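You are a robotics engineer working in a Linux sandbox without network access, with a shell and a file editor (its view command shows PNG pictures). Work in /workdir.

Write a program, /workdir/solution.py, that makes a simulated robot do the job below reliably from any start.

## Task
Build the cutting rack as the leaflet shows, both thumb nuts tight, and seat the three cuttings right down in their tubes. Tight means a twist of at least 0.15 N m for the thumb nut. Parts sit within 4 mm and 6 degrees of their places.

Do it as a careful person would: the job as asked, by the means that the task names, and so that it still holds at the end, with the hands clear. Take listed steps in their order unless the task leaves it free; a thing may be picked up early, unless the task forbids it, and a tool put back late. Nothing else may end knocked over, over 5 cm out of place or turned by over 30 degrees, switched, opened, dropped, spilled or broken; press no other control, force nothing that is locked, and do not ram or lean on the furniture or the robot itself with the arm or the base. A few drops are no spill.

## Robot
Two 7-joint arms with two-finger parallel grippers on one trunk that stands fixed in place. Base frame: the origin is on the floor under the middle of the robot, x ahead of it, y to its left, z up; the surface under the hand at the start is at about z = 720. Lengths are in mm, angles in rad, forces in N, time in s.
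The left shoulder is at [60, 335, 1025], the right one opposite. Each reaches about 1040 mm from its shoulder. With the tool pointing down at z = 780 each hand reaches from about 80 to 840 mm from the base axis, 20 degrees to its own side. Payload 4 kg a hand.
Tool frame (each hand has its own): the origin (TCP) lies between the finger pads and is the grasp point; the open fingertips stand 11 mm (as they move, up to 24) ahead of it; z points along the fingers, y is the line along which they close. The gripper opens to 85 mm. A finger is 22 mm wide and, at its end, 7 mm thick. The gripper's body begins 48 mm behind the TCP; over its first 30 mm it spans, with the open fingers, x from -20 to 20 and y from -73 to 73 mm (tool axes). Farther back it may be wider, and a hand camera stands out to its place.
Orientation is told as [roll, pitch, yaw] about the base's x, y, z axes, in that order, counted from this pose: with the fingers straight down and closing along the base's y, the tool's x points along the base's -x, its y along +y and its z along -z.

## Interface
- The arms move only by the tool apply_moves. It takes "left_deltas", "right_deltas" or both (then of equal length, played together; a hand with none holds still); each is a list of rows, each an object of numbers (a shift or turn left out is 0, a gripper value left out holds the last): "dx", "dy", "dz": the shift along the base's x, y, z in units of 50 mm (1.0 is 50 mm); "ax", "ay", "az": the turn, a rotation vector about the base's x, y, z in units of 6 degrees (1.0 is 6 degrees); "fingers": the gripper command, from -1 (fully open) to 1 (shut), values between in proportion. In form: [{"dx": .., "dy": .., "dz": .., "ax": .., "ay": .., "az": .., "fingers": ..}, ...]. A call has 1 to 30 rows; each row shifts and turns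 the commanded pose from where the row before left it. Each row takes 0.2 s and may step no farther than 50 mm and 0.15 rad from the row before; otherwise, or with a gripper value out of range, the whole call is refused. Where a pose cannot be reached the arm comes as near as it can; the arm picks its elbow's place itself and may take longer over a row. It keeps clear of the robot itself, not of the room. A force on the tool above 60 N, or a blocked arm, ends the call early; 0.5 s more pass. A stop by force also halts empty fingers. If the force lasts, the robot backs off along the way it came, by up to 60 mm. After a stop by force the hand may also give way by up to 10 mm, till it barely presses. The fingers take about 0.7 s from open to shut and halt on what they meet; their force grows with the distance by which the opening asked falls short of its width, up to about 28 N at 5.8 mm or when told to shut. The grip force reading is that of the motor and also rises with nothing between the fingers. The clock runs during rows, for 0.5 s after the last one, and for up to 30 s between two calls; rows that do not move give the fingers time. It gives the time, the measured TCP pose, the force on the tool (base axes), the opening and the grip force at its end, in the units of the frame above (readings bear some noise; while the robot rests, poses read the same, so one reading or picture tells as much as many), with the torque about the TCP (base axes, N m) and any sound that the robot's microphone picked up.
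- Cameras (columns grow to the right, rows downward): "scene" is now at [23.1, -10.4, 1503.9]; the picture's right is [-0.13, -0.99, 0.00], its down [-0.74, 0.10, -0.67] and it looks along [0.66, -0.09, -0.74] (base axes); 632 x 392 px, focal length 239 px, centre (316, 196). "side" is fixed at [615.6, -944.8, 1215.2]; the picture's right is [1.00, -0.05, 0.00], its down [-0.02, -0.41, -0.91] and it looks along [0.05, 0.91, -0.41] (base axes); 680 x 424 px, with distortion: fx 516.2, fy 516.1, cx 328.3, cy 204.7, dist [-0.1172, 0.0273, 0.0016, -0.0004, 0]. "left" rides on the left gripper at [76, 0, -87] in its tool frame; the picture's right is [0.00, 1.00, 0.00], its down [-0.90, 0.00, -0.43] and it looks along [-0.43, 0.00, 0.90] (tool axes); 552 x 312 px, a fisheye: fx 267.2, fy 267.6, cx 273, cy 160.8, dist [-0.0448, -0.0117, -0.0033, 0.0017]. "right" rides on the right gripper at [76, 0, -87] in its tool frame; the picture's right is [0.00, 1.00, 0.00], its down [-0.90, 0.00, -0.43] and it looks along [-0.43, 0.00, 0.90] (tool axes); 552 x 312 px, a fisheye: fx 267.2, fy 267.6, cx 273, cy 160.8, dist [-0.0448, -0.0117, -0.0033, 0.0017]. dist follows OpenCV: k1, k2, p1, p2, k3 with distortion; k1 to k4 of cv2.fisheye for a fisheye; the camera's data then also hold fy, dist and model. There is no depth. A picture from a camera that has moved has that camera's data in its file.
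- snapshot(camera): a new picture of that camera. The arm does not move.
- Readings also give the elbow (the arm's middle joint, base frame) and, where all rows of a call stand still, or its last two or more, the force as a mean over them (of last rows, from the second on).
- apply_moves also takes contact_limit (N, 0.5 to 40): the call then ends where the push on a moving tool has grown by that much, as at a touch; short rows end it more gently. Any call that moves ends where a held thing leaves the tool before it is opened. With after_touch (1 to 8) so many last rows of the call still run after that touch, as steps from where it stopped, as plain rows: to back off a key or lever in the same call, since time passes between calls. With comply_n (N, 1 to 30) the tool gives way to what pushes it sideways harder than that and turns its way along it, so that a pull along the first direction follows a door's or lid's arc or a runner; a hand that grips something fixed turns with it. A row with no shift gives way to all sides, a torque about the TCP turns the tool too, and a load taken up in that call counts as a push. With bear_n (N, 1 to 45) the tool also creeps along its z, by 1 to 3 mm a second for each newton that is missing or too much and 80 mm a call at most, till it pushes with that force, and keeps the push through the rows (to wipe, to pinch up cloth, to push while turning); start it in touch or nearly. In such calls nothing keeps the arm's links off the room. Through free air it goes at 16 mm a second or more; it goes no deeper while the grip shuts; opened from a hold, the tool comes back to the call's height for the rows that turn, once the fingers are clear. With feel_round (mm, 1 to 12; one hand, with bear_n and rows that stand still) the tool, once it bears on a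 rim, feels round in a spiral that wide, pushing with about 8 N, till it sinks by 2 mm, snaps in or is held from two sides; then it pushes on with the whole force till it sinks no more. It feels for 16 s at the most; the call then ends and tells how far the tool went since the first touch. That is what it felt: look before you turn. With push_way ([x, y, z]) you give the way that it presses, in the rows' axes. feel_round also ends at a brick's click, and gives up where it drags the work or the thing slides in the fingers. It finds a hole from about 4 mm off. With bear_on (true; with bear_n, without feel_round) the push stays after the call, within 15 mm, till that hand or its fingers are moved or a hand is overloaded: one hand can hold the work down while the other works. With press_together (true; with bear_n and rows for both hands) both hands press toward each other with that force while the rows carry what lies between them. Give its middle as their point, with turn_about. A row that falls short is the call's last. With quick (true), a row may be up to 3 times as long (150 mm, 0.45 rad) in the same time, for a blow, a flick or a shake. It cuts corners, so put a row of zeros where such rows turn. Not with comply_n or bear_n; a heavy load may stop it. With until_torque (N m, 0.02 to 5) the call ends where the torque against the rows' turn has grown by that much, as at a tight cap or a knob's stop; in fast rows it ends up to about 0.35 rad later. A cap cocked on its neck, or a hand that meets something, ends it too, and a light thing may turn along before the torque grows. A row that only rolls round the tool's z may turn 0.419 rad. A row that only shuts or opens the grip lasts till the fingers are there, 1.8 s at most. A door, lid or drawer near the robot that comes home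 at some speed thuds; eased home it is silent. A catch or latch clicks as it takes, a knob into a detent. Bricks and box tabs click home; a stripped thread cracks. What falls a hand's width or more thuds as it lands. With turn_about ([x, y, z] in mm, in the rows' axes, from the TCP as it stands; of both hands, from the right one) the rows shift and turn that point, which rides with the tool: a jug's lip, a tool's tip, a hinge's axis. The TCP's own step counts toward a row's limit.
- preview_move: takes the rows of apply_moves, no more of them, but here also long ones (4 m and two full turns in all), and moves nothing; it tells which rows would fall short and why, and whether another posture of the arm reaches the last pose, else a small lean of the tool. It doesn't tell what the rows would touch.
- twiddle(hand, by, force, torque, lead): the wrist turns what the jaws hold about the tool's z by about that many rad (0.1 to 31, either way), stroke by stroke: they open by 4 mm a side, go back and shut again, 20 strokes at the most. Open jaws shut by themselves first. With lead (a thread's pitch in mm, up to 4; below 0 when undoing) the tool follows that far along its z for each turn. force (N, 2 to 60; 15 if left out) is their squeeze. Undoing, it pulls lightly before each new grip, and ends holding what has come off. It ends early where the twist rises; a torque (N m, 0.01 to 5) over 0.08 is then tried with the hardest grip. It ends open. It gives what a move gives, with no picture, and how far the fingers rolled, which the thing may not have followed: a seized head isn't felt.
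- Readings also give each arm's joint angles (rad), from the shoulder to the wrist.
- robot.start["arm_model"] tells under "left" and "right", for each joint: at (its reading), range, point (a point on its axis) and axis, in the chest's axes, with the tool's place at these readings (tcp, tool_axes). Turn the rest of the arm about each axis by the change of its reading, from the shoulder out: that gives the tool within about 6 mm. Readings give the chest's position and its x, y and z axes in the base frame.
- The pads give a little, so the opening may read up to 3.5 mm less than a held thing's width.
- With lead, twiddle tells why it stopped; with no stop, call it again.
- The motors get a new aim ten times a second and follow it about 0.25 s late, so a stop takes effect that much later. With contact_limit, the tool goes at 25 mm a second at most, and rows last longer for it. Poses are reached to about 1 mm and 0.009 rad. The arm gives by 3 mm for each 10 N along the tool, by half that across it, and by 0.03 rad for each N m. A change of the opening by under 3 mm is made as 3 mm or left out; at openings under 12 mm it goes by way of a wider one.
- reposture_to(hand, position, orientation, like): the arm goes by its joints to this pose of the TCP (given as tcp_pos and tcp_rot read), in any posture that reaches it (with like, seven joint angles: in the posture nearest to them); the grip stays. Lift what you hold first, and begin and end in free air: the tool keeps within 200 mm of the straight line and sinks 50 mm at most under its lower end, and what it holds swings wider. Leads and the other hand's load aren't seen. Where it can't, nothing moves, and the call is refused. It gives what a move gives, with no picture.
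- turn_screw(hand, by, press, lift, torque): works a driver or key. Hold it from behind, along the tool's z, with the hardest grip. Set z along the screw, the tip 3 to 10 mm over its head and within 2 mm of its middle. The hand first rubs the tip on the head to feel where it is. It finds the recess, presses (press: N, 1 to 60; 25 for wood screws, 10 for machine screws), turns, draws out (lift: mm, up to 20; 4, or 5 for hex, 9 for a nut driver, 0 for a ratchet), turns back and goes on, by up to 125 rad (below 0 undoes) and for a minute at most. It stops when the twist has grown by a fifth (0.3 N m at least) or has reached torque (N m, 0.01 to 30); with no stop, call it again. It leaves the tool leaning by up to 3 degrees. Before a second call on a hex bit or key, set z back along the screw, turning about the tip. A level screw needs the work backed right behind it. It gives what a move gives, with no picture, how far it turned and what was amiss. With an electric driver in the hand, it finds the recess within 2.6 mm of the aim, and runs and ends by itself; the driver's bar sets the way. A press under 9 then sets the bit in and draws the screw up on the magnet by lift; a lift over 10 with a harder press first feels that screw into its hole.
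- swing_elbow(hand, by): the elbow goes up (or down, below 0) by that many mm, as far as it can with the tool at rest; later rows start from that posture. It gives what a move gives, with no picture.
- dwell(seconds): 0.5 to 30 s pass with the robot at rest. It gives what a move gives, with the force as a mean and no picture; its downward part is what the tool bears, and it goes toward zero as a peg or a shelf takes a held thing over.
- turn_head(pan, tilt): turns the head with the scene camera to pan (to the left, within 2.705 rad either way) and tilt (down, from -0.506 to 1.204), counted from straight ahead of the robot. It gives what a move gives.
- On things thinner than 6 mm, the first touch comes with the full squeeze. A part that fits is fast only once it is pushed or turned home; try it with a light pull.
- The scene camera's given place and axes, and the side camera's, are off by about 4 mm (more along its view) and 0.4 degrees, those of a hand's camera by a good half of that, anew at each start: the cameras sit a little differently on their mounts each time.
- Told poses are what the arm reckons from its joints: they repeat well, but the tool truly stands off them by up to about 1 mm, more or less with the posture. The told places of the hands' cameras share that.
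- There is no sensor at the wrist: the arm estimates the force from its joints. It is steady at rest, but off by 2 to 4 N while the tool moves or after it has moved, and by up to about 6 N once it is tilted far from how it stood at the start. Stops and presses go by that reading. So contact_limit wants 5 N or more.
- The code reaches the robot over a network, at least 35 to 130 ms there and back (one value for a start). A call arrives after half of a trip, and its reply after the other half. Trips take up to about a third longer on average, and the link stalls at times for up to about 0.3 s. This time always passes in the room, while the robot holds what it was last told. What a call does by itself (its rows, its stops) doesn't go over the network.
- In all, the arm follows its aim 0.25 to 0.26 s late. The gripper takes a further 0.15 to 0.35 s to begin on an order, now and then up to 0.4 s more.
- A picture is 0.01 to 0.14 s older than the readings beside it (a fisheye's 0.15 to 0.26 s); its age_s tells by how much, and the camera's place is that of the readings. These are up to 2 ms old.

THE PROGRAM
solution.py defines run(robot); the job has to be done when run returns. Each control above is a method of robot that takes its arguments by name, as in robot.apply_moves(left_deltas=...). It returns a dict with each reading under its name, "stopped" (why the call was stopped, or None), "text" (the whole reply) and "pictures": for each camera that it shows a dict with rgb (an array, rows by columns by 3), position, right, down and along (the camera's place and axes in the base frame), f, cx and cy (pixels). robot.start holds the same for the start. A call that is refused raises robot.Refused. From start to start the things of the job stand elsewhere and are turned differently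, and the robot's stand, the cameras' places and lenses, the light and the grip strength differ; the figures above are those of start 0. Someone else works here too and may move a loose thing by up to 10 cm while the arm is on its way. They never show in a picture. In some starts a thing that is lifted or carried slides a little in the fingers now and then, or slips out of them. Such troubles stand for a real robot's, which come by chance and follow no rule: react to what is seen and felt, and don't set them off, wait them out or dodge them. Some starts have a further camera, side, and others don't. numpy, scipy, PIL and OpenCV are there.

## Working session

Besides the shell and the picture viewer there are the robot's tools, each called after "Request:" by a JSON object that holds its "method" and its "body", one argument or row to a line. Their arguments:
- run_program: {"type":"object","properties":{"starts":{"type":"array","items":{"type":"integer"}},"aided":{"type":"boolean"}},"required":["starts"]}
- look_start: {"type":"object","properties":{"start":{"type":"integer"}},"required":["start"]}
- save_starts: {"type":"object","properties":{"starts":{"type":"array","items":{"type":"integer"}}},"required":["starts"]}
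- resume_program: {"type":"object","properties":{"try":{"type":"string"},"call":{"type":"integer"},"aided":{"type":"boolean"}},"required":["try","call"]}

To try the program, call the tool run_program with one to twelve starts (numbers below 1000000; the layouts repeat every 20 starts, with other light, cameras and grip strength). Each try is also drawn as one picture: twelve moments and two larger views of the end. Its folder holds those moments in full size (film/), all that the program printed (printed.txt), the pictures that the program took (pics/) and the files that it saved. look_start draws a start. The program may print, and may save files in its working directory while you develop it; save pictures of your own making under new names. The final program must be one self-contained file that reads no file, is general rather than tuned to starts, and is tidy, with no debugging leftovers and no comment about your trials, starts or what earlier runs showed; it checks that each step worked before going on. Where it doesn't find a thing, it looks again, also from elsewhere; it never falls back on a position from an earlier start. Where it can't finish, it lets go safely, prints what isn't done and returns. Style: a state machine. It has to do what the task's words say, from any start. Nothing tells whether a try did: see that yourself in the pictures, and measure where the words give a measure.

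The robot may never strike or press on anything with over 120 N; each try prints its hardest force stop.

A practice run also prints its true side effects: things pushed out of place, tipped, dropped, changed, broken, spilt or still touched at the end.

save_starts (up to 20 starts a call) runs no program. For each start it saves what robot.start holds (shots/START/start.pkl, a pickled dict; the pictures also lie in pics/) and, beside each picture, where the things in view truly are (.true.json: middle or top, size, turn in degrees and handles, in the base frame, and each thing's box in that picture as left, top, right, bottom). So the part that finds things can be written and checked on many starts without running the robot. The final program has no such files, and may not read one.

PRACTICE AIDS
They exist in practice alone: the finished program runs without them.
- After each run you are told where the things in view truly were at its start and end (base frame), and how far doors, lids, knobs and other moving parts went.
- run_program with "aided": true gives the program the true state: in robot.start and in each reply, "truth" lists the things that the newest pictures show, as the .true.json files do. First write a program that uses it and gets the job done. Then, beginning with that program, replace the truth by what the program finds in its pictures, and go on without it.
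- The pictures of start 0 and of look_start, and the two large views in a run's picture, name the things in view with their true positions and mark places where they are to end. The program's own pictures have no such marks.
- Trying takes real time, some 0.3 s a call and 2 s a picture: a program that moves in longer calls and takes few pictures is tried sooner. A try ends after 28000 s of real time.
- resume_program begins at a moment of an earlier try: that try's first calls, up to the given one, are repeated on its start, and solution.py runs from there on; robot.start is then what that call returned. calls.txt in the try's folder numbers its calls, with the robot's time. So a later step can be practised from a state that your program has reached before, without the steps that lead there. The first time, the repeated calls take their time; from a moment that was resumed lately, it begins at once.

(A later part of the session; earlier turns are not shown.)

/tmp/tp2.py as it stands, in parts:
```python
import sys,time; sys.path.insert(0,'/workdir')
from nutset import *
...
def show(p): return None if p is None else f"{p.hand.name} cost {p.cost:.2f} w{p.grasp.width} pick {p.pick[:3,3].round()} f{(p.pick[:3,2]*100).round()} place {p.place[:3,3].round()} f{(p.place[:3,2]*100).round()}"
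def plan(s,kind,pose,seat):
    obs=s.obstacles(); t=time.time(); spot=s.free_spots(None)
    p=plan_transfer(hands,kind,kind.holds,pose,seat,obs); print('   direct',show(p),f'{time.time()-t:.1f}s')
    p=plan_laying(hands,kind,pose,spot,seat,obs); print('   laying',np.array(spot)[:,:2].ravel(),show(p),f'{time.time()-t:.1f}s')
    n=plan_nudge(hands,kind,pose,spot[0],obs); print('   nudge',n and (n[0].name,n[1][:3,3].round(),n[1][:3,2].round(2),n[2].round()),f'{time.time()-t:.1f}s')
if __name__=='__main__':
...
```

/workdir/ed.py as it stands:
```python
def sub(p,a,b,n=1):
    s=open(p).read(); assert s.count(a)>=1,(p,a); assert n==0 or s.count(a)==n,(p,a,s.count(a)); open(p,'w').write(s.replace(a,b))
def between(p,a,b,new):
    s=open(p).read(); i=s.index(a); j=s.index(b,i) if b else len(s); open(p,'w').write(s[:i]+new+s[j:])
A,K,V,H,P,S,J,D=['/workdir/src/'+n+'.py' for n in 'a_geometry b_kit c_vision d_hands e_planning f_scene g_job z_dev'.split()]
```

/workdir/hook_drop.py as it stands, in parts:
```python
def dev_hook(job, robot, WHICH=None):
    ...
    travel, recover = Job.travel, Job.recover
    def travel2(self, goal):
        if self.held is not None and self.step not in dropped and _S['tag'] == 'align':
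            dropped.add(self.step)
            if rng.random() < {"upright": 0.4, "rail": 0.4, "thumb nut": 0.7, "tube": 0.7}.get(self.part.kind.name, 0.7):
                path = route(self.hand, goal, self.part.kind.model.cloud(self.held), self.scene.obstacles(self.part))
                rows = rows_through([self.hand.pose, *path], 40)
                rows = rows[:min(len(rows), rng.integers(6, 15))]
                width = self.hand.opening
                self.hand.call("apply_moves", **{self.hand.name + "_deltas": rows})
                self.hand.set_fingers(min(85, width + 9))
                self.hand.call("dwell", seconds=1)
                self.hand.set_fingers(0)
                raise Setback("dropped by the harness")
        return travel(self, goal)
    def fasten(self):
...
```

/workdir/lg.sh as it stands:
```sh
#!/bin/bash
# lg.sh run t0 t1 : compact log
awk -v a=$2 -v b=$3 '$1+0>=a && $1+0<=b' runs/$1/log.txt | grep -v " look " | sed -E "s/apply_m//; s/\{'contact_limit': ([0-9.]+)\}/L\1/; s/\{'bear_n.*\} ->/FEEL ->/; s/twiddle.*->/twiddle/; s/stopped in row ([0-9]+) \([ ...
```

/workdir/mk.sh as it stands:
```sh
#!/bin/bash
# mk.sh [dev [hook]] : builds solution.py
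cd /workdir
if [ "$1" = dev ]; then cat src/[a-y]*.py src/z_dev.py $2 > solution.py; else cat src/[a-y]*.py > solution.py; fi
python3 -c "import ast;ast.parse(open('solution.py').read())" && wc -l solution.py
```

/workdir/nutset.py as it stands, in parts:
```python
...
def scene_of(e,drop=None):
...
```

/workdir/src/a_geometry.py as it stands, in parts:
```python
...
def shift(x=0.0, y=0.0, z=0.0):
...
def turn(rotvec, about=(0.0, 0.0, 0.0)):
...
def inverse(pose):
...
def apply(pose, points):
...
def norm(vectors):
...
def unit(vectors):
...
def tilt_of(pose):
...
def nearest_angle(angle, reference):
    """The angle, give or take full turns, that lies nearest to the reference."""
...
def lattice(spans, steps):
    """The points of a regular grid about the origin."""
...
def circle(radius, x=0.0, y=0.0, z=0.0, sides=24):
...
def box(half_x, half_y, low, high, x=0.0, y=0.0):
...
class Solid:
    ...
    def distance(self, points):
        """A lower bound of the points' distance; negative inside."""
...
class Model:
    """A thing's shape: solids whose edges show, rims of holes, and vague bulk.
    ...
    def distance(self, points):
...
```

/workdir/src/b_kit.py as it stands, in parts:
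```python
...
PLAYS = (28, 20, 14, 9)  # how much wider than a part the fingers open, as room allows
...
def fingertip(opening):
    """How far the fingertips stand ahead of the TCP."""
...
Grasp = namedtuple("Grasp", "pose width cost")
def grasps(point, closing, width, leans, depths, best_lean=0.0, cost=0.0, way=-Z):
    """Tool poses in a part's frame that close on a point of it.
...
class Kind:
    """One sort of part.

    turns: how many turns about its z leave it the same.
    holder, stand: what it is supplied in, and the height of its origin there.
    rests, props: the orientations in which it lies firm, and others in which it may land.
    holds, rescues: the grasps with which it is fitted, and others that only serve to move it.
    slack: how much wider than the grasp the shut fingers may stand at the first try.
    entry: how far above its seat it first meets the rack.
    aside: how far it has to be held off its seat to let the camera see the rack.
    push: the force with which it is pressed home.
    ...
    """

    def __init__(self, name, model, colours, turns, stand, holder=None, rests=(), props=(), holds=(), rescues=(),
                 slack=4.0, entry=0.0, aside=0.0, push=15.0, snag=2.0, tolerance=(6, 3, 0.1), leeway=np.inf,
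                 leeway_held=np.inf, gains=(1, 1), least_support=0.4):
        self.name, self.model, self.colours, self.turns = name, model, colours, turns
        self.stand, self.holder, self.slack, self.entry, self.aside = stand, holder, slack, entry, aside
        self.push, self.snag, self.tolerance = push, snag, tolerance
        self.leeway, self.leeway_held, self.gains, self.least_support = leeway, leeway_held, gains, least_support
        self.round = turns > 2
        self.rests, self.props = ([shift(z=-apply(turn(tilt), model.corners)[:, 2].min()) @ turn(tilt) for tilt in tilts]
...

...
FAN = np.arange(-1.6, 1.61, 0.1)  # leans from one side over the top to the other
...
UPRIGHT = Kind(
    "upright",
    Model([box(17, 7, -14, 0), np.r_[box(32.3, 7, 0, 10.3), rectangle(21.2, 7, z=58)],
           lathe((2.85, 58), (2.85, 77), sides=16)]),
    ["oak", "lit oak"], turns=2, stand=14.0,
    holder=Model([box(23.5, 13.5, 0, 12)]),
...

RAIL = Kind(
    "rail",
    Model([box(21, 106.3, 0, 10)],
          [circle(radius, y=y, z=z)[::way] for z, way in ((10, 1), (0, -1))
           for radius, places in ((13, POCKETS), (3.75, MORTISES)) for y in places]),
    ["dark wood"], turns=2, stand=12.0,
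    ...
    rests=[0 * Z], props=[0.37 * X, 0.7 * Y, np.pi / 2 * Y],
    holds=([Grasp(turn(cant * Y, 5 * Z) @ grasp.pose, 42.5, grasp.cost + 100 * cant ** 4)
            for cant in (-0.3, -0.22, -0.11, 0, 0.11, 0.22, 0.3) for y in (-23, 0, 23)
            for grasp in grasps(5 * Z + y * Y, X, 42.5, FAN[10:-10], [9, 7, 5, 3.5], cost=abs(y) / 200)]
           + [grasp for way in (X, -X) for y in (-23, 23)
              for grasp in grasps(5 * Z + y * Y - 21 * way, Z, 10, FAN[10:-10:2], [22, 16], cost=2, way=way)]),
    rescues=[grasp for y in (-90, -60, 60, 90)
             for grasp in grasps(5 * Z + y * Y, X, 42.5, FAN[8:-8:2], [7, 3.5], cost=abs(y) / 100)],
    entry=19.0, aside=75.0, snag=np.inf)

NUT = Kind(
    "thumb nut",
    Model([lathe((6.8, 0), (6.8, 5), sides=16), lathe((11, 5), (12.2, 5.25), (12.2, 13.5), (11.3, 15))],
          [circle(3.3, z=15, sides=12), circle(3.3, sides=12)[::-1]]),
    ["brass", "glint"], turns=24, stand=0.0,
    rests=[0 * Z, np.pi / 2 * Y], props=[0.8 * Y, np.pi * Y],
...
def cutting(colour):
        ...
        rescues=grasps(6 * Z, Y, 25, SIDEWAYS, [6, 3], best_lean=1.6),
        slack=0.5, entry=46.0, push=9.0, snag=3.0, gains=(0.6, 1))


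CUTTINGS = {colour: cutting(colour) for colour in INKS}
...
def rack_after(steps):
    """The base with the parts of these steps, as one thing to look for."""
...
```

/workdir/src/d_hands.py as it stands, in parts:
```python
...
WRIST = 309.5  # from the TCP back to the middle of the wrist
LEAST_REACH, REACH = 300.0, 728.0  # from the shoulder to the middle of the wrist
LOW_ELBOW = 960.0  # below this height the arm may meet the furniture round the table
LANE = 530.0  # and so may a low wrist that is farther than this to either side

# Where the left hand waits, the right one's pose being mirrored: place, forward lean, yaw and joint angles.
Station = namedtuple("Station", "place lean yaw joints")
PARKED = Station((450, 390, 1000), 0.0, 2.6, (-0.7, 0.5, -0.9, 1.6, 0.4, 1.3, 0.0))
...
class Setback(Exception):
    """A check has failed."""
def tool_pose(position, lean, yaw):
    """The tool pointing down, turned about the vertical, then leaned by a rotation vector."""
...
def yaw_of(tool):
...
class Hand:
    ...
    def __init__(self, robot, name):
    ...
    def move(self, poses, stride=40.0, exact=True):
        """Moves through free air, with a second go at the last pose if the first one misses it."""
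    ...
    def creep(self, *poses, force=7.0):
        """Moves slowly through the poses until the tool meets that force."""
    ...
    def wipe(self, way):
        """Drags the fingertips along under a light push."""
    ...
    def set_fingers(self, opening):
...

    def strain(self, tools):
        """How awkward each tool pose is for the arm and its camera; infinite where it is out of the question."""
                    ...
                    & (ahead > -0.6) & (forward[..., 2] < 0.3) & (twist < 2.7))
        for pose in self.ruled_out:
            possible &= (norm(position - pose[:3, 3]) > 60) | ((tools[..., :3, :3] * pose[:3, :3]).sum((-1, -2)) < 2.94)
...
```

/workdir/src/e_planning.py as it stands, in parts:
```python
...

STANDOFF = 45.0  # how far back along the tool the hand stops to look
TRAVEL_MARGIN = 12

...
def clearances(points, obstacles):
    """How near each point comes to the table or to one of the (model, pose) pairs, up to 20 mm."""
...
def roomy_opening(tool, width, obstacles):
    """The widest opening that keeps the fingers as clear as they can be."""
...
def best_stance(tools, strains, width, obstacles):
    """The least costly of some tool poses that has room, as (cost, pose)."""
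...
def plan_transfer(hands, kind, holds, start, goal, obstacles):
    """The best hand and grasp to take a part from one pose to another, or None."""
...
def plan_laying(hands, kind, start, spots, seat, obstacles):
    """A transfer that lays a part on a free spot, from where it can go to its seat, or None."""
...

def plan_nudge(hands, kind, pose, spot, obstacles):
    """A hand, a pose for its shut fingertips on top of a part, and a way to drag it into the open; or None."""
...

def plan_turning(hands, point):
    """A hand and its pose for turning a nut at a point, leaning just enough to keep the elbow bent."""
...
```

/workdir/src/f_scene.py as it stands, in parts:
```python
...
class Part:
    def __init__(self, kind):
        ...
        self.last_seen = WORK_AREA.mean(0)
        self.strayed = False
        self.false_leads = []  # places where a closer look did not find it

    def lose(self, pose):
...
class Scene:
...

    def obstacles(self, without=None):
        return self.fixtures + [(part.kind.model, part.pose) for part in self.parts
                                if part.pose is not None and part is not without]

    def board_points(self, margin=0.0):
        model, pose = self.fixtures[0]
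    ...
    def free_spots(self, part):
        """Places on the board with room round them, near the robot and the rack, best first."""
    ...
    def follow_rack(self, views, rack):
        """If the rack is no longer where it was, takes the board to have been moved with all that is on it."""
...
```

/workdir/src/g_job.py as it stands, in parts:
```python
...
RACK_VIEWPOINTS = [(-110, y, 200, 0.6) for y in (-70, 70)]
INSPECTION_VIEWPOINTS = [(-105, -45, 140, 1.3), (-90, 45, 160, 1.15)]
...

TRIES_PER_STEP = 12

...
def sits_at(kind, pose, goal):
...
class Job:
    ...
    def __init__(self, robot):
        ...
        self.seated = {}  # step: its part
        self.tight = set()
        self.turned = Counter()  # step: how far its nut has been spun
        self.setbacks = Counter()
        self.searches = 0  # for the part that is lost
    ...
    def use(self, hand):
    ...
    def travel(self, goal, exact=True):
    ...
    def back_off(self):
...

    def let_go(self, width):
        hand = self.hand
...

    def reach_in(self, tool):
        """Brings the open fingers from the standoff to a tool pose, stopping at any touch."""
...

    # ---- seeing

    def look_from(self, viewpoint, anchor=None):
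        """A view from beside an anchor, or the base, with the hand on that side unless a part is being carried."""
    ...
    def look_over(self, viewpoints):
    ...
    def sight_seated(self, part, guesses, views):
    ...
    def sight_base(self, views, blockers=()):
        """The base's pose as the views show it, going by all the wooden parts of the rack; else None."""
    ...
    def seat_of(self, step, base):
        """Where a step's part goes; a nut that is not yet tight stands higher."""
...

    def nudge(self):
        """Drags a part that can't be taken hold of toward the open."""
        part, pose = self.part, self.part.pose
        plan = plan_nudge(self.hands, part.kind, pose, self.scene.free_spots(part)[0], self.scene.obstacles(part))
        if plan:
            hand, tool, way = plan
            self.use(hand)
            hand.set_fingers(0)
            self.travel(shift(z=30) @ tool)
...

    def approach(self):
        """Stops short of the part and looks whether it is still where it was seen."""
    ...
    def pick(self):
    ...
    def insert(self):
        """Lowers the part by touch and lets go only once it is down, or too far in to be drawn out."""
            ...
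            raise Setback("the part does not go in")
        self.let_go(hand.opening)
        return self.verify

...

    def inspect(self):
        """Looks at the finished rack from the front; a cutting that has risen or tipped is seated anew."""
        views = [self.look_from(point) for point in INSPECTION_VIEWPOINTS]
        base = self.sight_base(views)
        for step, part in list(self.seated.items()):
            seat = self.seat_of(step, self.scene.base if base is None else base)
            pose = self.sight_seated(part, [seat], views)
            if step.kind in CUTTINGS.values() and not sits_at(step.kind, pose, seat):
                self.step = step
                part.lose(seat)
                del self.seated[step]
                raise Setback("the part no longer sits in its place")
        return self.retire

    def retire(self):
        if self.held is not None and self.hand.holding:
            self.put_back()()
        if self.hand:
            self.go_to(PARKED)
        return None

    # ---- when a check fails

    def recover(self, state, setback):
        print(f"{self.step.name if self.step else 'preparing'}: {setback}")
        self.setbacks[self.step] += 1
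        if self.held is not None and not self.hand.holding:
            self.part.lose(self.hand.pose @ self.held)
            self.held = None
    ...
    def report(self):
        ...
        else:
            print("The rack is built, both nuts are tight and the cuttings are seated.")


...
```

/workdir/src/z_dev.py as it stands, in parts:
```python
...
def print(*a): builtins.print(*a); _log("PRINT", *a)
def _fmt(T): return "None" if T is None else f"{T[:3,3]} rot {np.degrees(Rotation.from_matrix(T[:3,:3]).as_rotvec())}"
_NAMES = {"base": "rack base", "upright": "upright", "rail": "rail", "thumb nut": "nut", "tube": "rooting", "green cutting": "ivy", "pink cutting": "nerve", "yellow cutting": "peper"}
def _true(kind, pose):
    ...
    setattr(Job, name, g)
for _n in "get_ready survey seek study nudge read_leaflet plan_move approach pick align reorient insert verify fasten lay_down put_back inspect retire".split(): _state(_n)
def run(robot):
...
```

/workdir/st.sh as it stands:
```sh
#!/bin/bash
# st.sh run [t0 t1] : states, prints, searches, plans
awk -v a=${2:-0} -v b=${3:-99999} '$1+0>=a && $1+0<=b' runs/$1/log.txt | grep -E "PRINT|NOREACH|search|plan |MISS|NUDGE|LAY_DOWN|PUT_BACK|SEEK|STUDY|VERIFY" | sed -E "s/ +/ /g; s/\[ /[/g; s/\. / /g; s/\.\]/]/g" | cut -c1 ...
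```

```bash
cd /workdir && cat > /tmp/e1.py <<'E'
import sys; sys.path.insert(0,'/workdir')
from ed import *
# release
sub(K,"""    slack: how much wider than the grasp the shut fingers may stand at the first try.
""","""    slack: how much wider than the grasp the shut fingers may stand at the first try.
    release: the most by which they open once it is seated.
""")
between(K,"    def __init__(self, name, model, colours","        self.round = turns > 2","""    def __init__(self, name, model, colours, turns, stand, holder=None, rests=(), props=(), holds=(), rescues=(),
                 slack=4.0, release=PLAYS[0], entry=0.0, aside=0.0, push=15.0, snag=2.0, tolerance=(6, 3, 0.1),
                 leeway=np.inf, leeway_held=np.inf, gains=(1, 1), least_support=0.4):
        self.name, self.model, self.colours, self.turns = name, model, colours, turns
        self.stand, self.holder, self.slack, self.release = stand, holder, slack, release
        self.entry, self.aside, self.push, self.snag, self.tolerance = entry, aside, push, snag, tolerance
        self.leeway, self.leeway_held, self.gains, self.least_support = leeway, leeway_held, gains, least_support
""")
sub(K,"slack=0.5, entry=46.0","slack=0.5, release=PLAYS[-1], entry=46.0")
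between(J,"    def let_go(self, width):","    def reach_in(","""    def let_go(self, width, play=PLAYS[0]):
        hand = self.hand
        if self.held is not None:
            self.part.pose, self.held = hand.pose @ self.held, None
        hand.set_fingers(min(width + play, roomy_opening(hand.pose, width, self.scene.obstacles(self.part))))
        self.back_off()

""")
sub(J,"""        self.let_go(hand.opening)
        return self.verify""","""        self.let_go(max(hand.opening, self.plan.grasp.width), kind.release)
        return self.verify""")
# keep-out zones and the elbow
sub(H,"""LANE = 530.0  # and so may a low wrist that is farther than this to either side
""","")
sub(H,"""LEAST_REACH, REACH =""","""UPPER_ARM, FOREARM = 420.0, 315.0
STANDOFF = 45.0  # how far back along the tool the hand stops to look
LEAST_REACH, REACH =""")
sub(P,"""STANDOFF = 45.0  # how far back along the tool the hand stops to look
""","")
between(H,"    def strain(self, tools):","        for pose in self.ruled_out:",'''    def forearm_to(self, wrist):
        """The forearm's direction with the wrist at a place and the elbow as high as it goes."""
        stretch, line = norm(wrist - self.shoulder)[..., None], unit(wrist - self.shoulder)
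        along = np.clip((stretch ** 2 + FOREARM ** 2 - UPPER_ARM ** 2) / (2 * stretch * FOREARM), -1, 1)
        return along * line - np.sqrt(1 - along ** 2) * unit(Z - line[..., 2:] * line)

    def strain(self, tools):
        """How awkward each tool pose is for the arm and its camera; infinite where it is out of the question."""
        position, forward = tools[..., :3, 3], tools[..., :3, 2]
        wrist = position - WRIST * forward
        stretch, straight = norm(wrist - self.shoulder), (self.forearm_to(wrist - STANDOFF * forward) * forward).sum(-1)
        outward = unit((position - self.shoulder) * [1, 1, 0])
        ahead, aside = (forward * outward).sum(-1), np.cross(outward, forward)[..., 2]
        twist = np.abs(nearest_angle(yaw_of(tools) - self.middle_yaw, 0))
        sight = tools[..., 2, :3] @ unit(15 * Z - self.told_mount[:3, 3])
        cost = (np.abs(stretch - np.clip(stretch, 330, 690)) / 100 + np.maximum(-self.side * position[..., 1] - 200, 0) / 300
                + 3 * np.minimum(ahead, 0) ** 2 + aside ** 2 + 0.05 * twist ** 2 + (1 + sight))
        possible = ((LEAST_REACH < stretch) & (stretch < REACH) & (straight > -0.42) & (twist < 2.7)
                    & (ahead > -0.6) & (forward[..., 2] < 0.3) & (KEEP_OUT.distance(wrist) > 47))
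''')
sub(H,"""
# Where the left hand waits""","""KEEP_OUT = Model(bulk=[box(330, 300, 0, 910, x=965, y=645), box(600, 200, 0, 850, x=650, y=-780)])  # to both sides of it

# Where the left hand waits""")
between(S,"    def obstacles(self, without=None):","    def board_points","""    def obstacles(self, without=None):
        parts = [(part.kind.model, part.pose) for part in self.parts if part.pose is not None and part is not without]
        return [*self.fixtures, *parts, (KEEP_OUT, np.eye(4))]

""")
# touching, inspecting
between(P,"def plan_nudge(","def plan_turning(",'''def plan_touch(hands, kind, pose, obstacles):
    """A hand and a pose for its shut fingertips on top of a part; the pose is None where there is no room."""
    skin, centre = apply(pose, kind.skin), apply(pose, kind.model.centre)
    top = [*centre[:2], skin[norm((skin - centre)[:, :2]) < 15, 2].max()]
    tools = np.array([tool_pose(top, lean, yaw) @ shift(z=-fingertip(0))
                      for lean in lattice((0.6, 0.6, 0), (0.2, 0.2, 1)) for yaw in np.arange(8) * np.pi / 4])
    options = [(*best_stance(tools, hand.strain(tools) + 1 + tools[:, 2, 2], 0, obstacles), hand) for hand in hands]
    _, tool, hand = min(options, key=lambda option: option[0])
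    return hand, tool


def way_into_open(kind, pose, spot, obstacles):
    """A shift that takes a part away from its neighbours and toward a free spot."""
    skin, centre = apply(pose, kind.skin), apply(pose, kind.model.centre)
    return max(circle(35, sides=16), key=lambda way: 0.03 * way @ unit(spot - centre) + sum(
        np.sort(clearances(skin + share * way, obstacles[1:]))[:20].mean() for share in (0.3, 1)))


''')
sub(J,"""    # ---- seeing
""",'''    def press_on(self, part, force, drag=None):
        """Sets the shut fingertips down on top of a part, if there is room, and may drag it some way."""
        hand, tool = plan_touch(self.hands, part.kind, part.pose, self.scene.obstacles(part))
        if tool is not None:
            self.use(hand)
            hand.set_fingers(0)
            self.travel(shift(z=30) @ tool)
            hand.creep(shift(z=-6) @ tool, force=force)
            if drag is not None:
                hand.wipe(drag)
            hand.move([shift(z=40) @ hand.pose], 15)

    # ---- seeing
''')
between(J,"    def nudge(self):","    def approach(self):",'''    def nudge(self):
        """Drags a part that can't be taken hold of toward the open."""
        part, spot = self.part, self.scene.free_spots(self.part)[0]
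        self.press_on(part, 7, way_into_open(part.kind, part.pose, spot, self.scene.obstacles(part)))
        part.lose(part.pose)
        raise Setback("there is no room to take hold of the part")

''')
between(J,"    def inspect(self):","    def retire(self):",'''    def inspect(self):
        """Looks at the finished rack from the front; a cutting that has risen or tipped is seated anew."""
        views = [self.look_from(point) for point in INSPECTION_VIEWPOINTS]
        base = self.sight_base(views)
        if base is None:
            self.scene.follow_rack(self.look_over(RACK_VIEWPOINTS), rack_after(self.seated))
            raise Setback("the rack is not in sight")
        for step, part in list(self.seated.items()):
            seat = self.seat_of(step, base)
            pose = self.sight_seated(part, [seat], views)
            if step.kind is RAIL and pose is not None and tilt_of(pose) > MOST_LEAN:
                return self.straighten
            if step.kind in CUTTINGS.values() and not sits_at(step.kind, pose, seat):
                self.step = step
                part.lose(seat)
                del self.seated[step]
                raise Setback("the part no longer sits in its place")
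        self.inspected = True
        return self.retire

    def straighten(self):
        """Presses the uprights of a leaning rack back into their mortises."""
        for step, part in self.seated.items():
            if step.kind is NUT:
                self.press_on(part, UPRIGHT.push)
        raise Setback("the rack was leaning")

''')
sub(J,"TRIES_PER_STEP = 12","MOST_LEAN = 0.04  # of the finished rack\nTRIES_PER_STEP = 12")
sub(J,"""        self.tight = set()
""","""        self.tight = set()
        self.inspected = False
""")
sub(J,"self.step.name if self.step else 'preparing'","self.step.name if self.step else state.__name__")
sub(J,"""        else:
            print("The rack is built""","""        elif not self.inspected:
            print("Not done: all the parts were fitted, but the rack does not stand as it should.")
        else:
            print("The rack is built""")
sub(D,'_NAMES = {"base": "rack base",','_NAMES = {"base": "rack base", "rack": "rack base",')
sub(D,"put_back inspect retire","put_back inspect straighten retire")
sub('/workdir/hook_drop.py',"def travel2(self, goal):","def travel2(self, goal, exact=True):")
sub('/workdir/hook_drop.py',"return travel(self, goal)","return travel(self, goal, exact)")
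sub('/tmp/tp2.py',"n=plan_nudge(hands,kind,pose,spot[0],obs); print('   nudge',n and (n[0].name,n[1][:3,3].round(),n[1][:3,2].round(2),n[2].round())","n=plan_touch(hands,kind,pose,obs); print('   nudge',n[1] is not None and (n[0].name,n[1][:3,3].round(),n[1][:3,2].round(2))")
E
python3 /tmp/e1.py && ./mk.sh dev && time python3 /tmp/tp3.py | head -11
```

```text
1959 solution.py
right upright right cost 0.17 w14 pick [697. 160. 794.] f[ 56.   0. -83.] place [ 712. -165.  801.] f[ 56.  -0. -83.]
left upright left cost 0.10 w14 pick [698. 236. 795.] f[ 48.  -0. -88.] place [713.  15. 802.] f[ 48.  -0. -88.]
rail right cost 2.23 w42.5 pick [844. -78. 765.] f[ 29.  20. -94.] place [714. -78. 831.] f[ 29.  20. -94.]
right thumb nut right cost 0.35 w24 pick [607. 159. 759.] f[ 10.  10. -99.] place [ 717. -166.  854.] f[ 13.   7. -99.]
left thumb nut left cost 0.47 w24 pick [604. 240. 760.] f[ 26. -14. -96.] place [714.  18. 855.] f[ 26. -15. -96.]
left tube right cost 0.05 w24 pick [ 691. -292.  834.] f[ 47.  12. -88.] place [712. -33. 848.] f[ 42.  24. -88.]
middle tube right cost 0.06 w24 pick [ 691. -358.  834.] f[ 48.   0. -88.] place [712. -79. 848.] f[ 42.  24. -88.]
right tube right cost 0.07 w24 pick [ 691. -427.  834.] f[ 48.   0. -88.] place [ 712. -125.  848.] f[ 42.  24. -88.]
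green cutting right cost 1.36 w25 pick [ 597. -368.  793.] f[97. 25. -0.] place [702. -33. 852.] f[97. 26. -0.]
pink cutting right cost 1.33 w25 pick [ 597. -437.  793.] f[96. 26. -5.] place [702. -79. 853.] f[97. 26. -5.]
yellow cutting right cost 1.34 w25 pick [ 597. -289.  794.] f[ 96. -27.  -0.] place [ 702. -125.  852.] f[97. 26. -0.]
real	0m10.701s
user	0m10.821s
sys	0m0.196s
```

```bash
cd /workdir && cat runs/042_start107/printed.txt | cut -c1-250; grep -n "fell short" runs/042_start107/log.txt | cut -c1-60
```

```text
right thumb nut: stands up to 0.30 N m
left thumb nut: stands up to 0.27 N m
green cutting: the part slipped out of the fingers
green cutting: the part lies a little differently
green cutting: the arm fell short
green cutting: the robot refused reposture_to: it found no way there; nothing moved
pink cutting: the elbow sinks too low
yellow cutting: the fingers shut at 33.6 mm
yellow cutting: the fingers shut at 25.9 mm
The rack is built, both nuts are tight and the cuttings are seated.
501: 977.0 PRINT green cutting: the arm fell short
```

```bash
cd /workdir && cat runs/042_start101/printed.txt | cut -c1-200; W=200 ./st.sh 042_start101 100 1100 | grep -v -E "SEEK|STUDY|NUDGE" | head -50
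```

```text
rail: the part slipped out of the fingers
rail: there is no room to take hold of the part
rail: there is no room to take hold of the part
rail: there is no room to take hold of the part
rail: there is no room to take hold of the part
rail: there is no room to take hold of the part
rail: there is no room to take hold of the part
rail: there is no room to take hold of the part
rail: there is no room to take hold of the part
right thumb nut: stands up to 0.23 N m
left thumb nut: stands up to 0.27 N m
left tube: the part does not sit in its place
pink cutting: the elbow sinks too low
The rack is built, both nuts are tight and the cuttings are seated.
 101.0 plan left 0.10 [697.2 234.6 796 ] [48 0 -88] [712.5 15.5 801.7] [48 0 -88] w 14 goal [718.1 15.5 752.4] ruled out [0, 0]
 123.1 VERIFY left upright
 130.0 plan right 2.20 [842.9 -77.7 765.2] [29 20 -94] [713.3 -77.8 831.2] [29 20 -94] w 42.5 goal [718.2 -74.5 810.4] ruled out [0, 0]
 145.9 PRINT rail: the part slipped out of the fingers
 166.5 search rail 4 29.3s 0.82 [793 -73 738] t1; 0.58 [675 -64 772] t102; 0.24 [724 -70 795] t20; 0.02 [845 -71 750] t3 TRUE [793.0, -74.0, 737.0] err [-0.1 1.1 1.1] yaw -90.0 tilt 180
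 211.6 search rail 4 17.8s 0.74 [793 -73 738] t0; 0.36 [738 -98 753] t4; 0.30 [768 -76 754] t91; 0.21 [720 -37 810] t109 TRUE [793.0, -74.0, 737.0] err [0.4 1.1 0.6] yaw -90.0 tilt 180
 242.6 MISS [-0.4 -0.8 -3.5] [-0.4 0.4 0 ]
 242.6 PRINT rail: there is no room to take hold of the part
 267.2 search rail 4 37.9s 0.78 [800 -41 738] t3; 0.35 [686 -103 776] t94; 0.23 [726 -79 816] t2; 0.19 [676 -61 773] t85 TRUE [799.0, -41.0, 737.0] err [0.5 0.2 0.7] yaw -90.0 tilt 180
 313.1 search rail 4 19.2s 0.72 [799 -40 737] t1; 0.20 [757 -44 758] t10 TRUE [799.0, -41.0, 737.0] err [0.4 0.6 0.5] yaw -90.0 tilt 180
 356.2 MISS [-1.3 6 -13.3] [-0.1 -0.1 -0.1]
 357.3 PRINT rail: there is no room to take hold of the part
 380.7 search rail 4 36.4s 0.53 [763 -14 754] t130; 0.40 [666 -100 764] t61; 0.29 [682 -96 773] t90; 0.23 [716 -82 816] t7 TRUE [796.0, -13.0, 737.0] err [-33.3 -0.5 16.7] yaw -89.0 tilt 180
 422.1 search rail 4 20.2s 0.74 [796 -12 737] t0; 0.23 [735 -48 794] t20; 0.20 [725 -69 774] t91 TRUE [796.0, -13.0, 737.0] err [0.2 1 0.3] yaw -89.0 tilt 180
 455.4 MISS [-0.7 0.6 -3 ] [-0.1 0.1 -0.2]
 455.4 PRINT rail: there is no room to take hold of the part
 476.1 search rail 4 27.4s 0.84 [802 20 738] t0; 0.50 [676 -84 773] t84; 0.26 [738 -43 774] t90; 0.19 [715 -70 815] t1 TRUE [802.0, 19.0, 737.0] err [0.1 1.3 0.6] yaw -90.0 tilt 180
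 523.4 search rail 4 20.7s 0.74 [801 20 737] t0; 0.20 [753 -31 758] t1; 0.15 [739 -15 793] t56 TRUE [802.0, 19.0, 737.0] err [-0.6 1.2 0.1] yaw -90.0 tilt 180
 556.0 MISS [-2.3 -2 -9.1] [-0.5 0.6 0 ]
 557.1 PRINT rail: there is no room to take hold of the part
 581.4 search rail 4 36.9s 0.75 [801 -2 738] t2; 0.22 [725 -79 815] t2; 0.22 [749 -31 773] t108; 0.17 [674 -50 774] t85 TRUE [801.0, -3.0, 737.0] err [0.5 0.6 0.6] yaw -90.0 tilt 180
 629.3 search rail 4 17.2s 0.70 [801 -2 737] t0; 0.18 [744 -27 773] t105 TRUE [801.0, -3.0, 737.0] err [0.4 0.8 0.4] yaw -90.0 tilt 180
 660.0 MISS [-2 -4.6 -9 ] [-0.4 0.8 -0.1]
 661.1 PRINT rail: there is no room to take hold of the part
 689.7 search rail 4 34.9s 0.42 [757 -23 776] t20; 0.36 [675 -96 767] t38; 0.22 [774 -25 750] t40; 0.21 [710 -67 819] t5 TRUE [796.0, -35.0, 737.0] err [-38.6 12.2 38.5] yaw -89.0 tilt 180
 736.9 search rail 4 20.2s 0.78 [796 -34 738] t1; 0.23 [713 -53 797] t22; 0.17 [712 -34 757] t1 TRUE [796.0, -35.0, 737.0] err [-0.2 1.1 0.7] yaw -89.0 tilt 180
 769.8 MISS [0.4 2.9 -5 ] [0 0 0]
 769.8 PRINT rail: there is no room to take hold of the part
 790.2 search rail 4 27.5s 0.82 [802 -4 737] t0; 0.55 [674 -69 773] t102; 0.25 [734 -46 796] t22; 0.22 [750 -32 756] t3 TRUE [802.0, -5.0, 737.0] err [-0 1.5 0.5] yaw -90.0 tilt 180
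 835.8 search rail 4 19.9s 0.74 [802 -4 737] t0; 0.18 [765 -9 757] t10; 0.18 [743 -7 796] t23 TRUE [802.0, -5.0, 737.0] err [-0.2 1.4 0.4] yaw -90.0 tilt 180
 868.4 MISS [-3.3 5.3 -5.2] [-0.2 0.2 -0.1]
 869.5 PRINT rail: there is no room to take hold of the part
 894.2 search rail 4 39.5s 0.77 [797 30 738] t2; 0.23 [725 -78 816] t2; 0.23 [745 -47 756] t0; 0.19 [746 -23 771] t40 TRUE [797.0, 29.0, 737.0] err [-0.2 0.8 0.5] yaw -90.0 tilt 180
 941.2 search rail 4 18.9s 0.73 [796 30 737] t0; 0.19 [750 -24 757] t1; 0.19 [736 27 805] t34 TRUE [797.0, 29.0, 737.0] err [-0.7 1 0.4] yaw -90.0 tilt 180
 984.8 MISS [-0.1 -5.2 -2.8] [0.2 0.1 0.5]
 984.8 PRINT rail: there is no room to take hold of the part
1008.2 search rail 4 34.5s 0.77 [802 -1 743] t16; 0.35 [691 -68 759] t3; 0.28 [726 -73 817] t5; 0.20 [690 -105 774] t10 TRUE [802.0, -2.0, 743.0] err [-0.4 1.1 -0.4] yaw -90.0 tilt 163
1053.2 search rail 4 18.7s 0.72 [802 -1 743] t15; 0.20 [749 -54 757] t0; 0.16 [735 -17 769] t40 TRUE [802.0, -2.0, 743.0] err [-0.3 0.8 0.5] yaw -90.0 tilt 163
1053.2 plan right 2.36 [799 -29.6 760.8] [14 30 -94] [720.1 -102.9 832.8] [-11 30 -95] w 42.5 goal [718.2 -74.5 810.4] ruled out [0, 0]
1097.5 MISS [0.1 0.2 -3.7] [-0 -0.2 0.5]
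1097.5 VERIFY rail
1097.5 plan right 0.24 [606 158.5 759.5] [13 8 -99] [716 -165.8 853.6] [13 7 -99] w 24 goal [718.2 -164.5 826.4] ruled out [0, 0]
```

```bash
cd /workdir && cat > /tmp/tr1.py <<'E'
import sys; sys.path.insert(0,'/tmp')
from tp2 import *
r=R('042_start101'); e=[e for e in r if e['tag']=='study'][0]; s=scene_of(e)
for p in s.parts:
    if p.kind is RAIL: p.pose=None
obs=s.obstacles(); seat=s.base@shift(0,0,58); spots=s.free_spots(None); print(np.array(spots))
def test(label):
  print(label,len(RAIL.holds),len(RAIL.rescues))
  for x,y,a in ((793,-74,0),(785,-74,0),(800,-41,0),(796,-13,0),(802,19,0),(797,-120,0),(790,-74,.05),(650,-75,0),(640,-60,.3),(800,120,.5),(860,100,1.2),(810,-300,.2)):
    pose=shift(x,y,732)@turn(a*Z); t=time.time()
    p=plan_transfer(hands,RAIL,RAIL.holds,pose,seat,obs); q=p or plan_laying(hands,RAIL,pose,spots,seat,obs)
    print(' ',x,y,a,'direct' if p else 'lay',show(q),f'{time.time()-t:.1f}s',flush=True)
test('now')
def canted(cants,ys,leans,depths,c): return [Grasp(turn(cant * Y, 5 * Z) @ grasp.pose, 42.5, grasp.cost + 100 * cant ** 4) for cant in cants for y in ys for grasp in grasps(5 * Z + y * Y, X, 42.5, leans, depths, cost=abs(y) / c)]
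RAIL.rescues=list(filter(RAIL.leaves_room,canted((-.22,-.11,0,.11,.22),(-90,-60,60,90),FAN[8:-8:2],[7,5,3.5],100)))
test('cant')
E
python3 /tmp/tr1.py
```

```text
[[ 618.  -56.  732.]
 [ 615.   31.  732.]
 [ 615. -137.  732.]]
now 2296 136
  793 -74 0 lay None 1.1s
  785 -74 0 lay None 1.2s
  800 -41 0 lay None 1.1s
  796 -13 0 lay None 1.1s
  802 19 0 lay None 1.1s
  797 -120 0 lay None 1.1s
  790 -74 0.05 lay None 1.1s
  650 -75 0 lay None 1.3s
  640 -60 0.3 direct right cost 2.13 w42.5 pick [633. -38. 755.] f[   0.   -0. -100.] place [718. -97. 834.] f[  -0.    0. -100.] 0.6s
  800 120 0.5 lay left cost 2.50 w42.5 pick [757. 199. 755.] f[   0.   -0. -100.] place [618.  34. 755.] f[  -0.   -0. -100.] 1.3s
  860 100 1.2 lay left cost 2.89 w42.5 pick [801. 123. 755.] f[ 19.  -7. -98.] place [618.   8. 755.] f[ -0. -20. -98.] 1.1s
  810 -300 0.2 lay None 1.2s
cant 2296 1020
  793 -74 0 lay None 1.6s
  785 -74 0 lay None 1.6s
  800 -41 0 lay None 1.5s
  796 -13 0 lay None 1.6s
  802 19 0 lay None 1.5s
  797 -120 0 lay None 1.6s
  790 -74 0.05 lay None 1.5s
  650 -75 0 lay None 1.9s
  640 -60 0.3 direct right cost 2.13 w42.5 pick [633. -38. 755.] f[   0.   -0. -100.] place [718. -97. 834.] f[  -0.    0. -100.] 0.7s
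  800 120 0.5 lay left cost 2.80 w42.5 pick [757. 199. 755.] f[   0.   -0. -100.] place [618.  34. 755.] f[  -0.   -0. -100.] 1.5s
  860 100 1.2 lay left cost 3.19 w42.5 pick [801. 123. 755.] f[ 19.  -7. -98.] place [618.   8. 755.] f[ -0. -20. -98.] 1.2s
  810 -300 0.2 lay None 1.5s
```

```bash
cd /workdir && W=250 ./lg.sh 042_start107 955 1010
```

```text
 955.5 r repostu 0 {'position': [450.0, -390.0, 1000.0], 'orientation': [0.0, 0.0, -2.6]} -> [450. -390.1 999.3] f[0 0 -100] y-2.60 j[-0.9 0.4 -1. 1.7 0.4 1.2 0.3] e[162 -460 1412] w52.8 F [-0.4, 1.0, -1.1] 
 955.5 plan left 0.91 [609.2 -51.6 761.8] [-4. 1. -100.] [703.9 -19.8 851.8] [86. -50. -5.] w 25 goal [718.8 -28.5 838. ] ruled out [0, 0]
 955.5 APPROACH green cutting
 961.1 l 24 -> [611.8 -52.7 806.4] f[-4 1 -100] y0.08 j[0.3 1.3 -1.1 0.7 1. 1.5 2.1] e[445 203 1138] w53.6 F [1.2, 0.0, -2.4] 
 961.1 fit green cutting 0.80 [621.9 -49.8 744.1] moved [0.4 0.7 0.7] [-0.1 -0.5 0.6] tilt 85.4 TRUE [622.0, -52.0, 745.0] err [-1.6 2.1 -0.8] yaw 95.0 tilt 85
 961.1 fit green cutting 0.80 [621.9 -49.8 744. ] moved [0.5 0.7 0.7] [-0.1 -0.5 0.7] tilt 85.4 TRUE [622.0, -52.0, 745.0] err [-1.6 2.1 -0.8] yaw 95.0 tilt 85
 961.1 PICK green cutting
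 962.2 l 2 -> [610.5 -51.5 797.7] f[-4 1 -100] y0.09 j[0.3 1.3 -1.1 0.7 1. 1.5 2.1] e[447 206 1135] w53.6 F [2.0, -0.3, -2.3] 
 965.4 l 13 L7.0 -> [609.2 -51.8 762.8] f[-4 0 -100] y0.10 j[0.3 1.4 -1.1 0.8 1.1 1.4 2.1] e[453 209 1115] w53.6 F [1.8, -0.3, -2.2] 
 966.8 l 1 -> [609.3 -51.8 762.9] f[-4 0 -100] y0.10 j[0.3 1.4 -1.1 0.8 1.1 1.4 2.1] e[453 209 1115] w24.8 F [1.9, -0.2, -2.1] 
 966.8 ALIGN green cutting
 968.5 l 5 -> [619.4 -46.8 802.5] f[14 -10 -98] y0.45 j[0.2 1.2 -1.1 1.1 1.1 1.2 1.5] e[445 262 1179] w24.8 F [-0.9, 0.5, -2.4] 
 970.0 l 5 -> [633.3 -41.9 838.8] f[37 -23 -90] y0.88 j[0.1 1. -1. 1.4 1.3 0.8 0.8] e[420 301 1241] w24.8 F [2.1, 0.5, -2.5] 
 971.7 l 5 -> [646. -35.9 851.5] f[56 -34 -75] y1.31 j[0.1 1. -0.9 1.7 1.8 0.6 -0.2] e[403 316 1268] w24.8 F [1.7, 3.5, -3.3] 
 973.3 l 5 -> [659.2 -30.3 868.1] f[72 -42 -55] y1.75 j[-0.1 1.2 -1.1 1.9 2.5 0.9 -0.9] e[445 376 1190] w24.8 F [3.5, 4.0, -0.1] 
 974.9 l 5 -> [672.2 -25.2 893.1] f[82 -48 -31] y2.18 j[-0.2 1.4 -1.3 1.9 2.9 1.1 -1.3] e[467 419 1082] w24.8 F [3.5, 2.0, -2.0] 
 976.1 l 5 -> [677.8 -23.7 904.7] f[84 -49 -23] y2.34 j[-0.2 1.6 -1.4 2. 3.1 1.2 -1.4] e[468 435 1025] w24.8 F [4.1, 2.6, -3.0] left hand out of reach, approached as far as the arm can: row 3 (row 3: joint 5 at its end (1 is at the should
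 977.0 l 2 -> [677.6 -23.9 904.3] f[84 -49 -23] y2.34 j[-0.2 1.6 -1.4 2. 3.1 1.2 -1.4] e[468 435 1025] w24.8 F [4.1, 2.7, -3.0] 
 977.0 MISS [-6.3 -4.1 -15.5] [18.4 1. -2.3]
 977.0 PRINT green cutting: the arm fell short
 977.0 ALIGN green cutting
 977.0 NOREACH l [703.9 -19.8 919.8] left hand would fall short: row 1 (row 1: joint 5 at its end (1 is at the shoulder); short by 29.0 mm and 0.314 rad; another posture of the arm reaches the last pose)
 980.5 l 14 -> [699.2 230.8 1000.1] f[100 0 -7] y-3.14 j[-0.5 1.5 -1.4 2.2 3.1 1.7 -1.8] e[423 539 1071] w24.8 F [5.1, 2.2, -0.6] 
 980.5 PRINT green cutting: the robot refused reposture_to: it found no way there; nothing moved
 980.5 PUT_BACK green cutting
 980.5 LAY_DOWN green cutting
 982.3 l 5 -> [682.6 136.2 978.5] f[100 -3 -7] y3.11 j[-0.2 1.4 -1.3 2.1 3. 1.8 -1.9] e[461 431 1102] w24.8 F [5.3, 1.6, -2.3] 
 983.9 l 5 -> [662.4 17.7 951.4] f[99 -9 -8] y3.05 j[0.1 1.3 -1. 2. 2.8 1.8 -2.2] e[458 283 1154] w24.8 F [3.6, 3.6, -1.2] 
 985.5 l 5 -> [642.2 -100.2 924.1] f[99 -14 -7] y3.00 j[0.4 1.3 -0.8 1.7 2.7 1.7 -2.3] e[424 162 1153] w24.8 F [4.6, 2.2, -2.2] 
 987.1 l 5 -> [621.1 -217.6 896.4] f[98 -19 -7] y2.95 j[0.7 1.4 -0.8 1.4 2.6 1.6 -2.2] e[390 82 1107] w24.8 F [4.1, 4.0, -1.7] 
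 988.6 l 5 -> [600.4 -335.5 890.3] f[97 -25 -5] y2.89 j[0.9 1.5 -0.8 1. 2.6 1.4 -2.1] e[332 12 1063] w24.8 F [4.8, 2.6, -2.2] 
 989.8 l 3 -> [596.4 -359.1 865.2] f[96 -26 -5] y2.88 j[0.9 1.6 -0.8 0.8 2.6 1.4 -2.1] e[314 -6 1034] w24.8 F [3.7, 2.9, -2.5] 
 996.0 l 28 L7.0 -> [596.7 -359.8 792.6] f[97 -25 -4] y2.89 j[1. 1.7 -0.7 0.7 2.6 1.3 -2.2] e[291 -19 979] w24.8 F [5.3, 2.0, -0.5] STOP28: the force on the tool changed by as much as was asked; the commanded pose now lies on the row's line, as far 
 997.2 l 1 -> [596.7 -359.8 792.4] f[97 -25 -4] y2.89 j[1. 1.7 -0.7 0.7 2.6 1.3 -2.2] e[291 -19 979] w53.1 F [5.6, 2.0, -1.4] 
 998.8 l 5 -> [553.5 -348.6 794.8] f[97 -26 -4] y2.89 j[1. 1.6 -0.7 0.9 2.6 1.4 -2.2] e[289 -22 998] w53.1 F [3.2, 0.2, -0.9] 
 998.8 PLAN_MOVE green cutting
1000.6 l 5 -> [569.9 -281.8 857.7] f[97 -23 -5] y2.92 j[0.9 1.5 -0.7 1.2 2.6 1.6 -2.3] e[340 20 1075] w53.1 F [4.5, 4.4, -0.5] 
1002.2 l 5 -> [598.1 -170.1 857.8] f[98 -18 -6] y2.96 j[0.7 1.4 -0.7 1.6 2.6 1.7 -2.4] e[389 80 1105] w53.1 F [7.1, 2.1, 0.2] 
1003.9 l 5 -> [625.9 -58.4 897. ] f[99 -13 -7] y3.02 j[0.5 1.3 -0.7 1.8 2.6 1.8 -2.5] e[421 159 1158] w53.1 F [5.5, 2.9, 1.3] 
1005.4 l 5 -> [654.7 52.9 937.2] f[99 -8 -7] y3.07 j[0.2 1.1 -0.7 2. 2.7 1.7 -2.6] e[429 248 1210] w53.1 F [5.2, 1.5, -0.2] 
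1007.2 l 5 -> [682.1 164.6 976.5] f[100 -3 -7] y3.11 j[-0. 1. -0.7 2.2 2.8 1.6 -2.6] e[407 341 1262] w53.1 F [5.7, 2.3, -2.7] 
1008.7 l 5 -> [698.9 231.6 1000.2] f[100 0 -7] y-3.14 j[-0.2 0.9 -0.7 2.2 2.9 1.5 -2.6] e[380 393 1291] w53.1 F [5.9, 3.6, -2.3] 
```

```bash
cd /workdir && cat > /tmp/tr1.py <<'E'
import sys; sys.path.insert(0,'/tmp')
from tp2 import *
r=R('042_start101'); e=[e for e in r if e['tag']=='study'][0]; s=scene_of(e)
for p in s.parts:
    if p.kind is RAIL: p.pose=None
obs=s.obstacles(); seat=s.base@shift(0,0,58); spots=s.free_spots(None); print(np.array(spots))
def test(label):
  print(label,len(RAIL.holds),len(RAIL.rescues))
  for x,y,a in ((793,-74,0),(788,-74,0),(800,-41,0),(796,-13,0),(802,19,0),(797,-120,0),(790,-74,.05),(640,-60,.3),(810,-300,.2)):
    pose=shift(x,y,732)@turn(a*Z); t=time.time()
    p=plan_transfer(hands,RAIL,RAIL.holds,pose,seat,obs); q=p or plan_laying(hands,RAIL,pose,spots,seat,obs)
    print(' ',x,y,a,'direct' if p else 'lay',show(q),q and (inverse(pose)@q.pick@shift(z=22))[:3,3].round(1),f'{time.time()-t:.1f}s',flush=True)
def canted(cants,ys,leans,depths,c): return [Grasp(turn(cant * Y, 5 * Z) @ grasp.pose, 42.5, grasp.cost + 100 * cant ** 4) for cant in cants for y in ys for grasp in grasps(5 * Z + y * Y, X, 42.5, leans, depths, cost=abs(y) / c)]
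RAIL.rescues=list(filter(RAIL.leaves_room,canted((-.16,-.08,0,.08,.16),(-90,-60,-23,23,60,90),FAN[8:-8:2],[7,3.5,1,-1,-3],100)))
test('cant')
E
python3 /tmp/tr1.py
```

```text
[[ 618.  -56.  732.]
 [ 615.   31.  732.]
 [ 615. -137.  732.]]
cant 2296 2600
  793 -74 0 lay None None 5.9s
  788 -74 0 lay None None 2.6s
  800 -41 0 lay right cost 3.62 w42.5 pick [798. -78. 757.] f[  7.  56. -82.] place [616. -93. 757.] f[  7.  56. -82.] [ -0.2 -24.6   7.4] 1.9s
  796 -13 0 lay left cost 2.95 w42.5 pick [794.  87. 760.] f[  7. -39. -92.] place [616.  44. 760.] f[  7. -39. -92.] [-0.2 91.1  7.7] 1.8s
  802 19 0 lay left cost 2.86 w42.5 pick [798.  47. 761.] f[ 16. -20. -97.] place [614. -28. 761.] f[ 16. -20. -97.] [-0.5 23.6  7.8] 1.8s
  797 -120 0 lay right cost 2.62 w42.5 pick [ 795. -215.  759.] f[  8.  20. -98.] place [ 616. -151.  759.] f[  8.  20. -98.] [ -0.1 -90.2   5.9] 2.0s
  790 -74 0.05 lay None None 3.5s
  640 -60 0.3 direct right cost 2.13 w42.5 pick [633. -38. 755.] f[   0.   -0. -100.] place [718. -97. 834.] f[  -0.    0. -100.] [-0.  23.   1.4] 0.7s
  810 -300 0.2 lay right cost 2.00 w42.5 pick [ 804. -278.  760.] f[   8.    2. -100.] place [616. -33. 760.] f[   8.    0. -100.] [-0.1 23.   5.9] 1.9s
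```

```bash
cd /workdir && cat > /tmp/e2.py <<'E'
import sys; sys.path.insert(0,'/workdir')
from ed import *
sub(K,'''RAIL = Kind(
''','''
def across_rail(cant, y, leans, depths):
    """Grasps across the rail's width; canting them about its length lets the arm reach farther."""
    return [Grasp(turn(cant * Y, 5 * Z) @ grasp.pose, grasp.width, grasp.cost + 100 * cant ** 4 + (y / 70) ** 2)
            for grasp in grasps(5 * Z + y * Y, X, 42.5, leans, depths)]


RAIL = Kind(
''')
between(K,"    holds=([Grasp(turn(cant","           + [grasp for way in (X, -X) for y in (-23, 23)","""    holds=([grasp for cant in (-0.3, -0.22, -0.11, 0, 0.11, 0.22, 0.3) for y in (-23, 0, 23)
            for grasp in across_rail(cant, y, FAN[10:-10], [9, 7, 5, 3.5])]
""")
between(K,"    rescues=[grasp for y in (-90, -60, 60, 90)","    entry=19.0","""    rescues=[grasp for cant in (-0.1, 0, 0.1) for y in (-90, -60, -23, 0, 23, 60, 90) for lean in FAN[8:-8:2]
             for grasp in across_rail(cant, y, [lean], [7, 3.5, 0.5 - 9 * abs(lean)])],
""")
E
python3 /tmp/e2.py; sed -i '/^def canted/d; /^RAIL.rescues=/d' /tmp/tr1.py; python3 /tmp/tr1.py
```

```text
[[ 618.  -56.  732.]
 [ 615.   31.  732.]
 [ 615. -137.  732.]]
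cant 2296 1098
  793 -74 0 lay None None 3.9s
  788 -74 0 lay None None 1.7s
  800 -41 0 lay right cost 2.27 w42.5 pick [798. -74. 760.] f[  9.  39. -92.] place [616. -89. 760.] f[  9.  39. -92.] [ -0.3 -24.2   7.8] 1.4s
  796 -13 0 lay left cost 2.80 w42.5 pick [794.  62. 759.] f[  8. -56. -82.] place [616.  19. 759.] f[  8. -56. -82.] [-0.4 62.7  8.9] 1.4s
  802 19 0 lay left cost 2.27 w42.5 pick [800.  34. 759.] f[  8. -56. -82.] place [616. -41. 759.] f[  8. -56. -82.] [-0.4  2.7  8.9] 1.4s
  797 -120 0 lay right cost 3.18 w42.5 pick [ 795. -215.  760.] f[ 10.  20. -98.] place [ 616. -151.  760.] f[ 10.  20. -98.] [ -0.1 -90.2   6.2] 1.6s
  790 -74 0.05 lay None None 1.8s
  640 -60 0.3 direct right cost 2.12 w42.5 pick [633. -38. 755.] f[   0.   -0. -100.] place [718. -97. 834.] f[  -0.    0. -100.] [-0.  23.   1.4] 0.7s
  810 -300 0.2 lay right cost 1.71 w42.5 pick [ 807. -296.  760.] f[ 14. -18. -98.] place [620. -61. 760.] f[-10.  20. -98.] [-0.1  0.2  6.2] 1.5s
```

```bash
cd /workdir && cat > /tmp/e3.py <<'E'
import sys; sys.path.insert(0,'/workdir')
from ed import *
between(P,"def way_into_open(","def plan_turning(",'''def way_into_open(kind, pose, spot, last_way, obstacles):
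    """A shift that takes a part away from its neighbours and toward a free spot, but not back where it came from."""
    skin, centre = apply(pose, kind.skin), apply(pose, kind.model.centre)

    def merit(way):
        room = sum(np.sort(clearances(skin + share * way, obstacles[1:]))[:20].mean() for share in (0.3, 1))
        return room + 0.03 * way @ unit(spot - centre)

    return max((way for way in circle(35, sides=16) if way @ last_way > -1), key=merit)


''')
sub(J,"""        self.press_on(part, 7, way_into_open(part.kind, part.pose, spot, self.scene.obstacles(part)))
""","""        part.dragged = way_into_open(part.kind, part.pose, spot, part.dragged, self.scene.obstacles(part))
        self.press_on(part, 7, part.dragged)
""")
sub(S,"""        self.strayed = False
""","""        self.strayed = False
        self.dragged = np.zeros(3)  # the last shift that it was given with the fingertips
""")
E
python3 /tmp/e3.py; for n in 100 102 103 104 105 108 109 110; do echo "== $n"; grep PRINT runs/042_start$n/log.txt | grep -v -E "elbow|stands up|is built" | cut -c1-110; done
```

```text
== 100
== 102
 893.3 PRINT yellow cutting: the fingers shut at 33.6 mm
 914.2 PRINT yellow cutting: the fingers shut at 26.0 mm
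== 103
 922.5 PRINT yellow cutting: the fingers shut at 25.5 mm
 944.1 PRINT yellow cutting: the fingers shut at 33.7 mm
== 104
 135.2 PRINT rail: the part slipped out of the fingers
 232.5 PRINT rail: the fingers shut at 0.0 mm
 334.3 PRINT rail: the part slipped out of the fingers
 432.5 PRINT rail: the part is not where it was seen
== 105
 205.8 PRINT right thumb nut: the nut is not on its stud
 873.7 PRINT green cutting: the fingers shut at 25.6 mm
== 108
 809.9 PRINT right tube: the part does not sit in its place
 955.9 PRINT yellow cutting: the fingers shut at 33.1 mm
== 109
== 110
 491.6 PRINT left thumb nut: the part does not sit in its place
```

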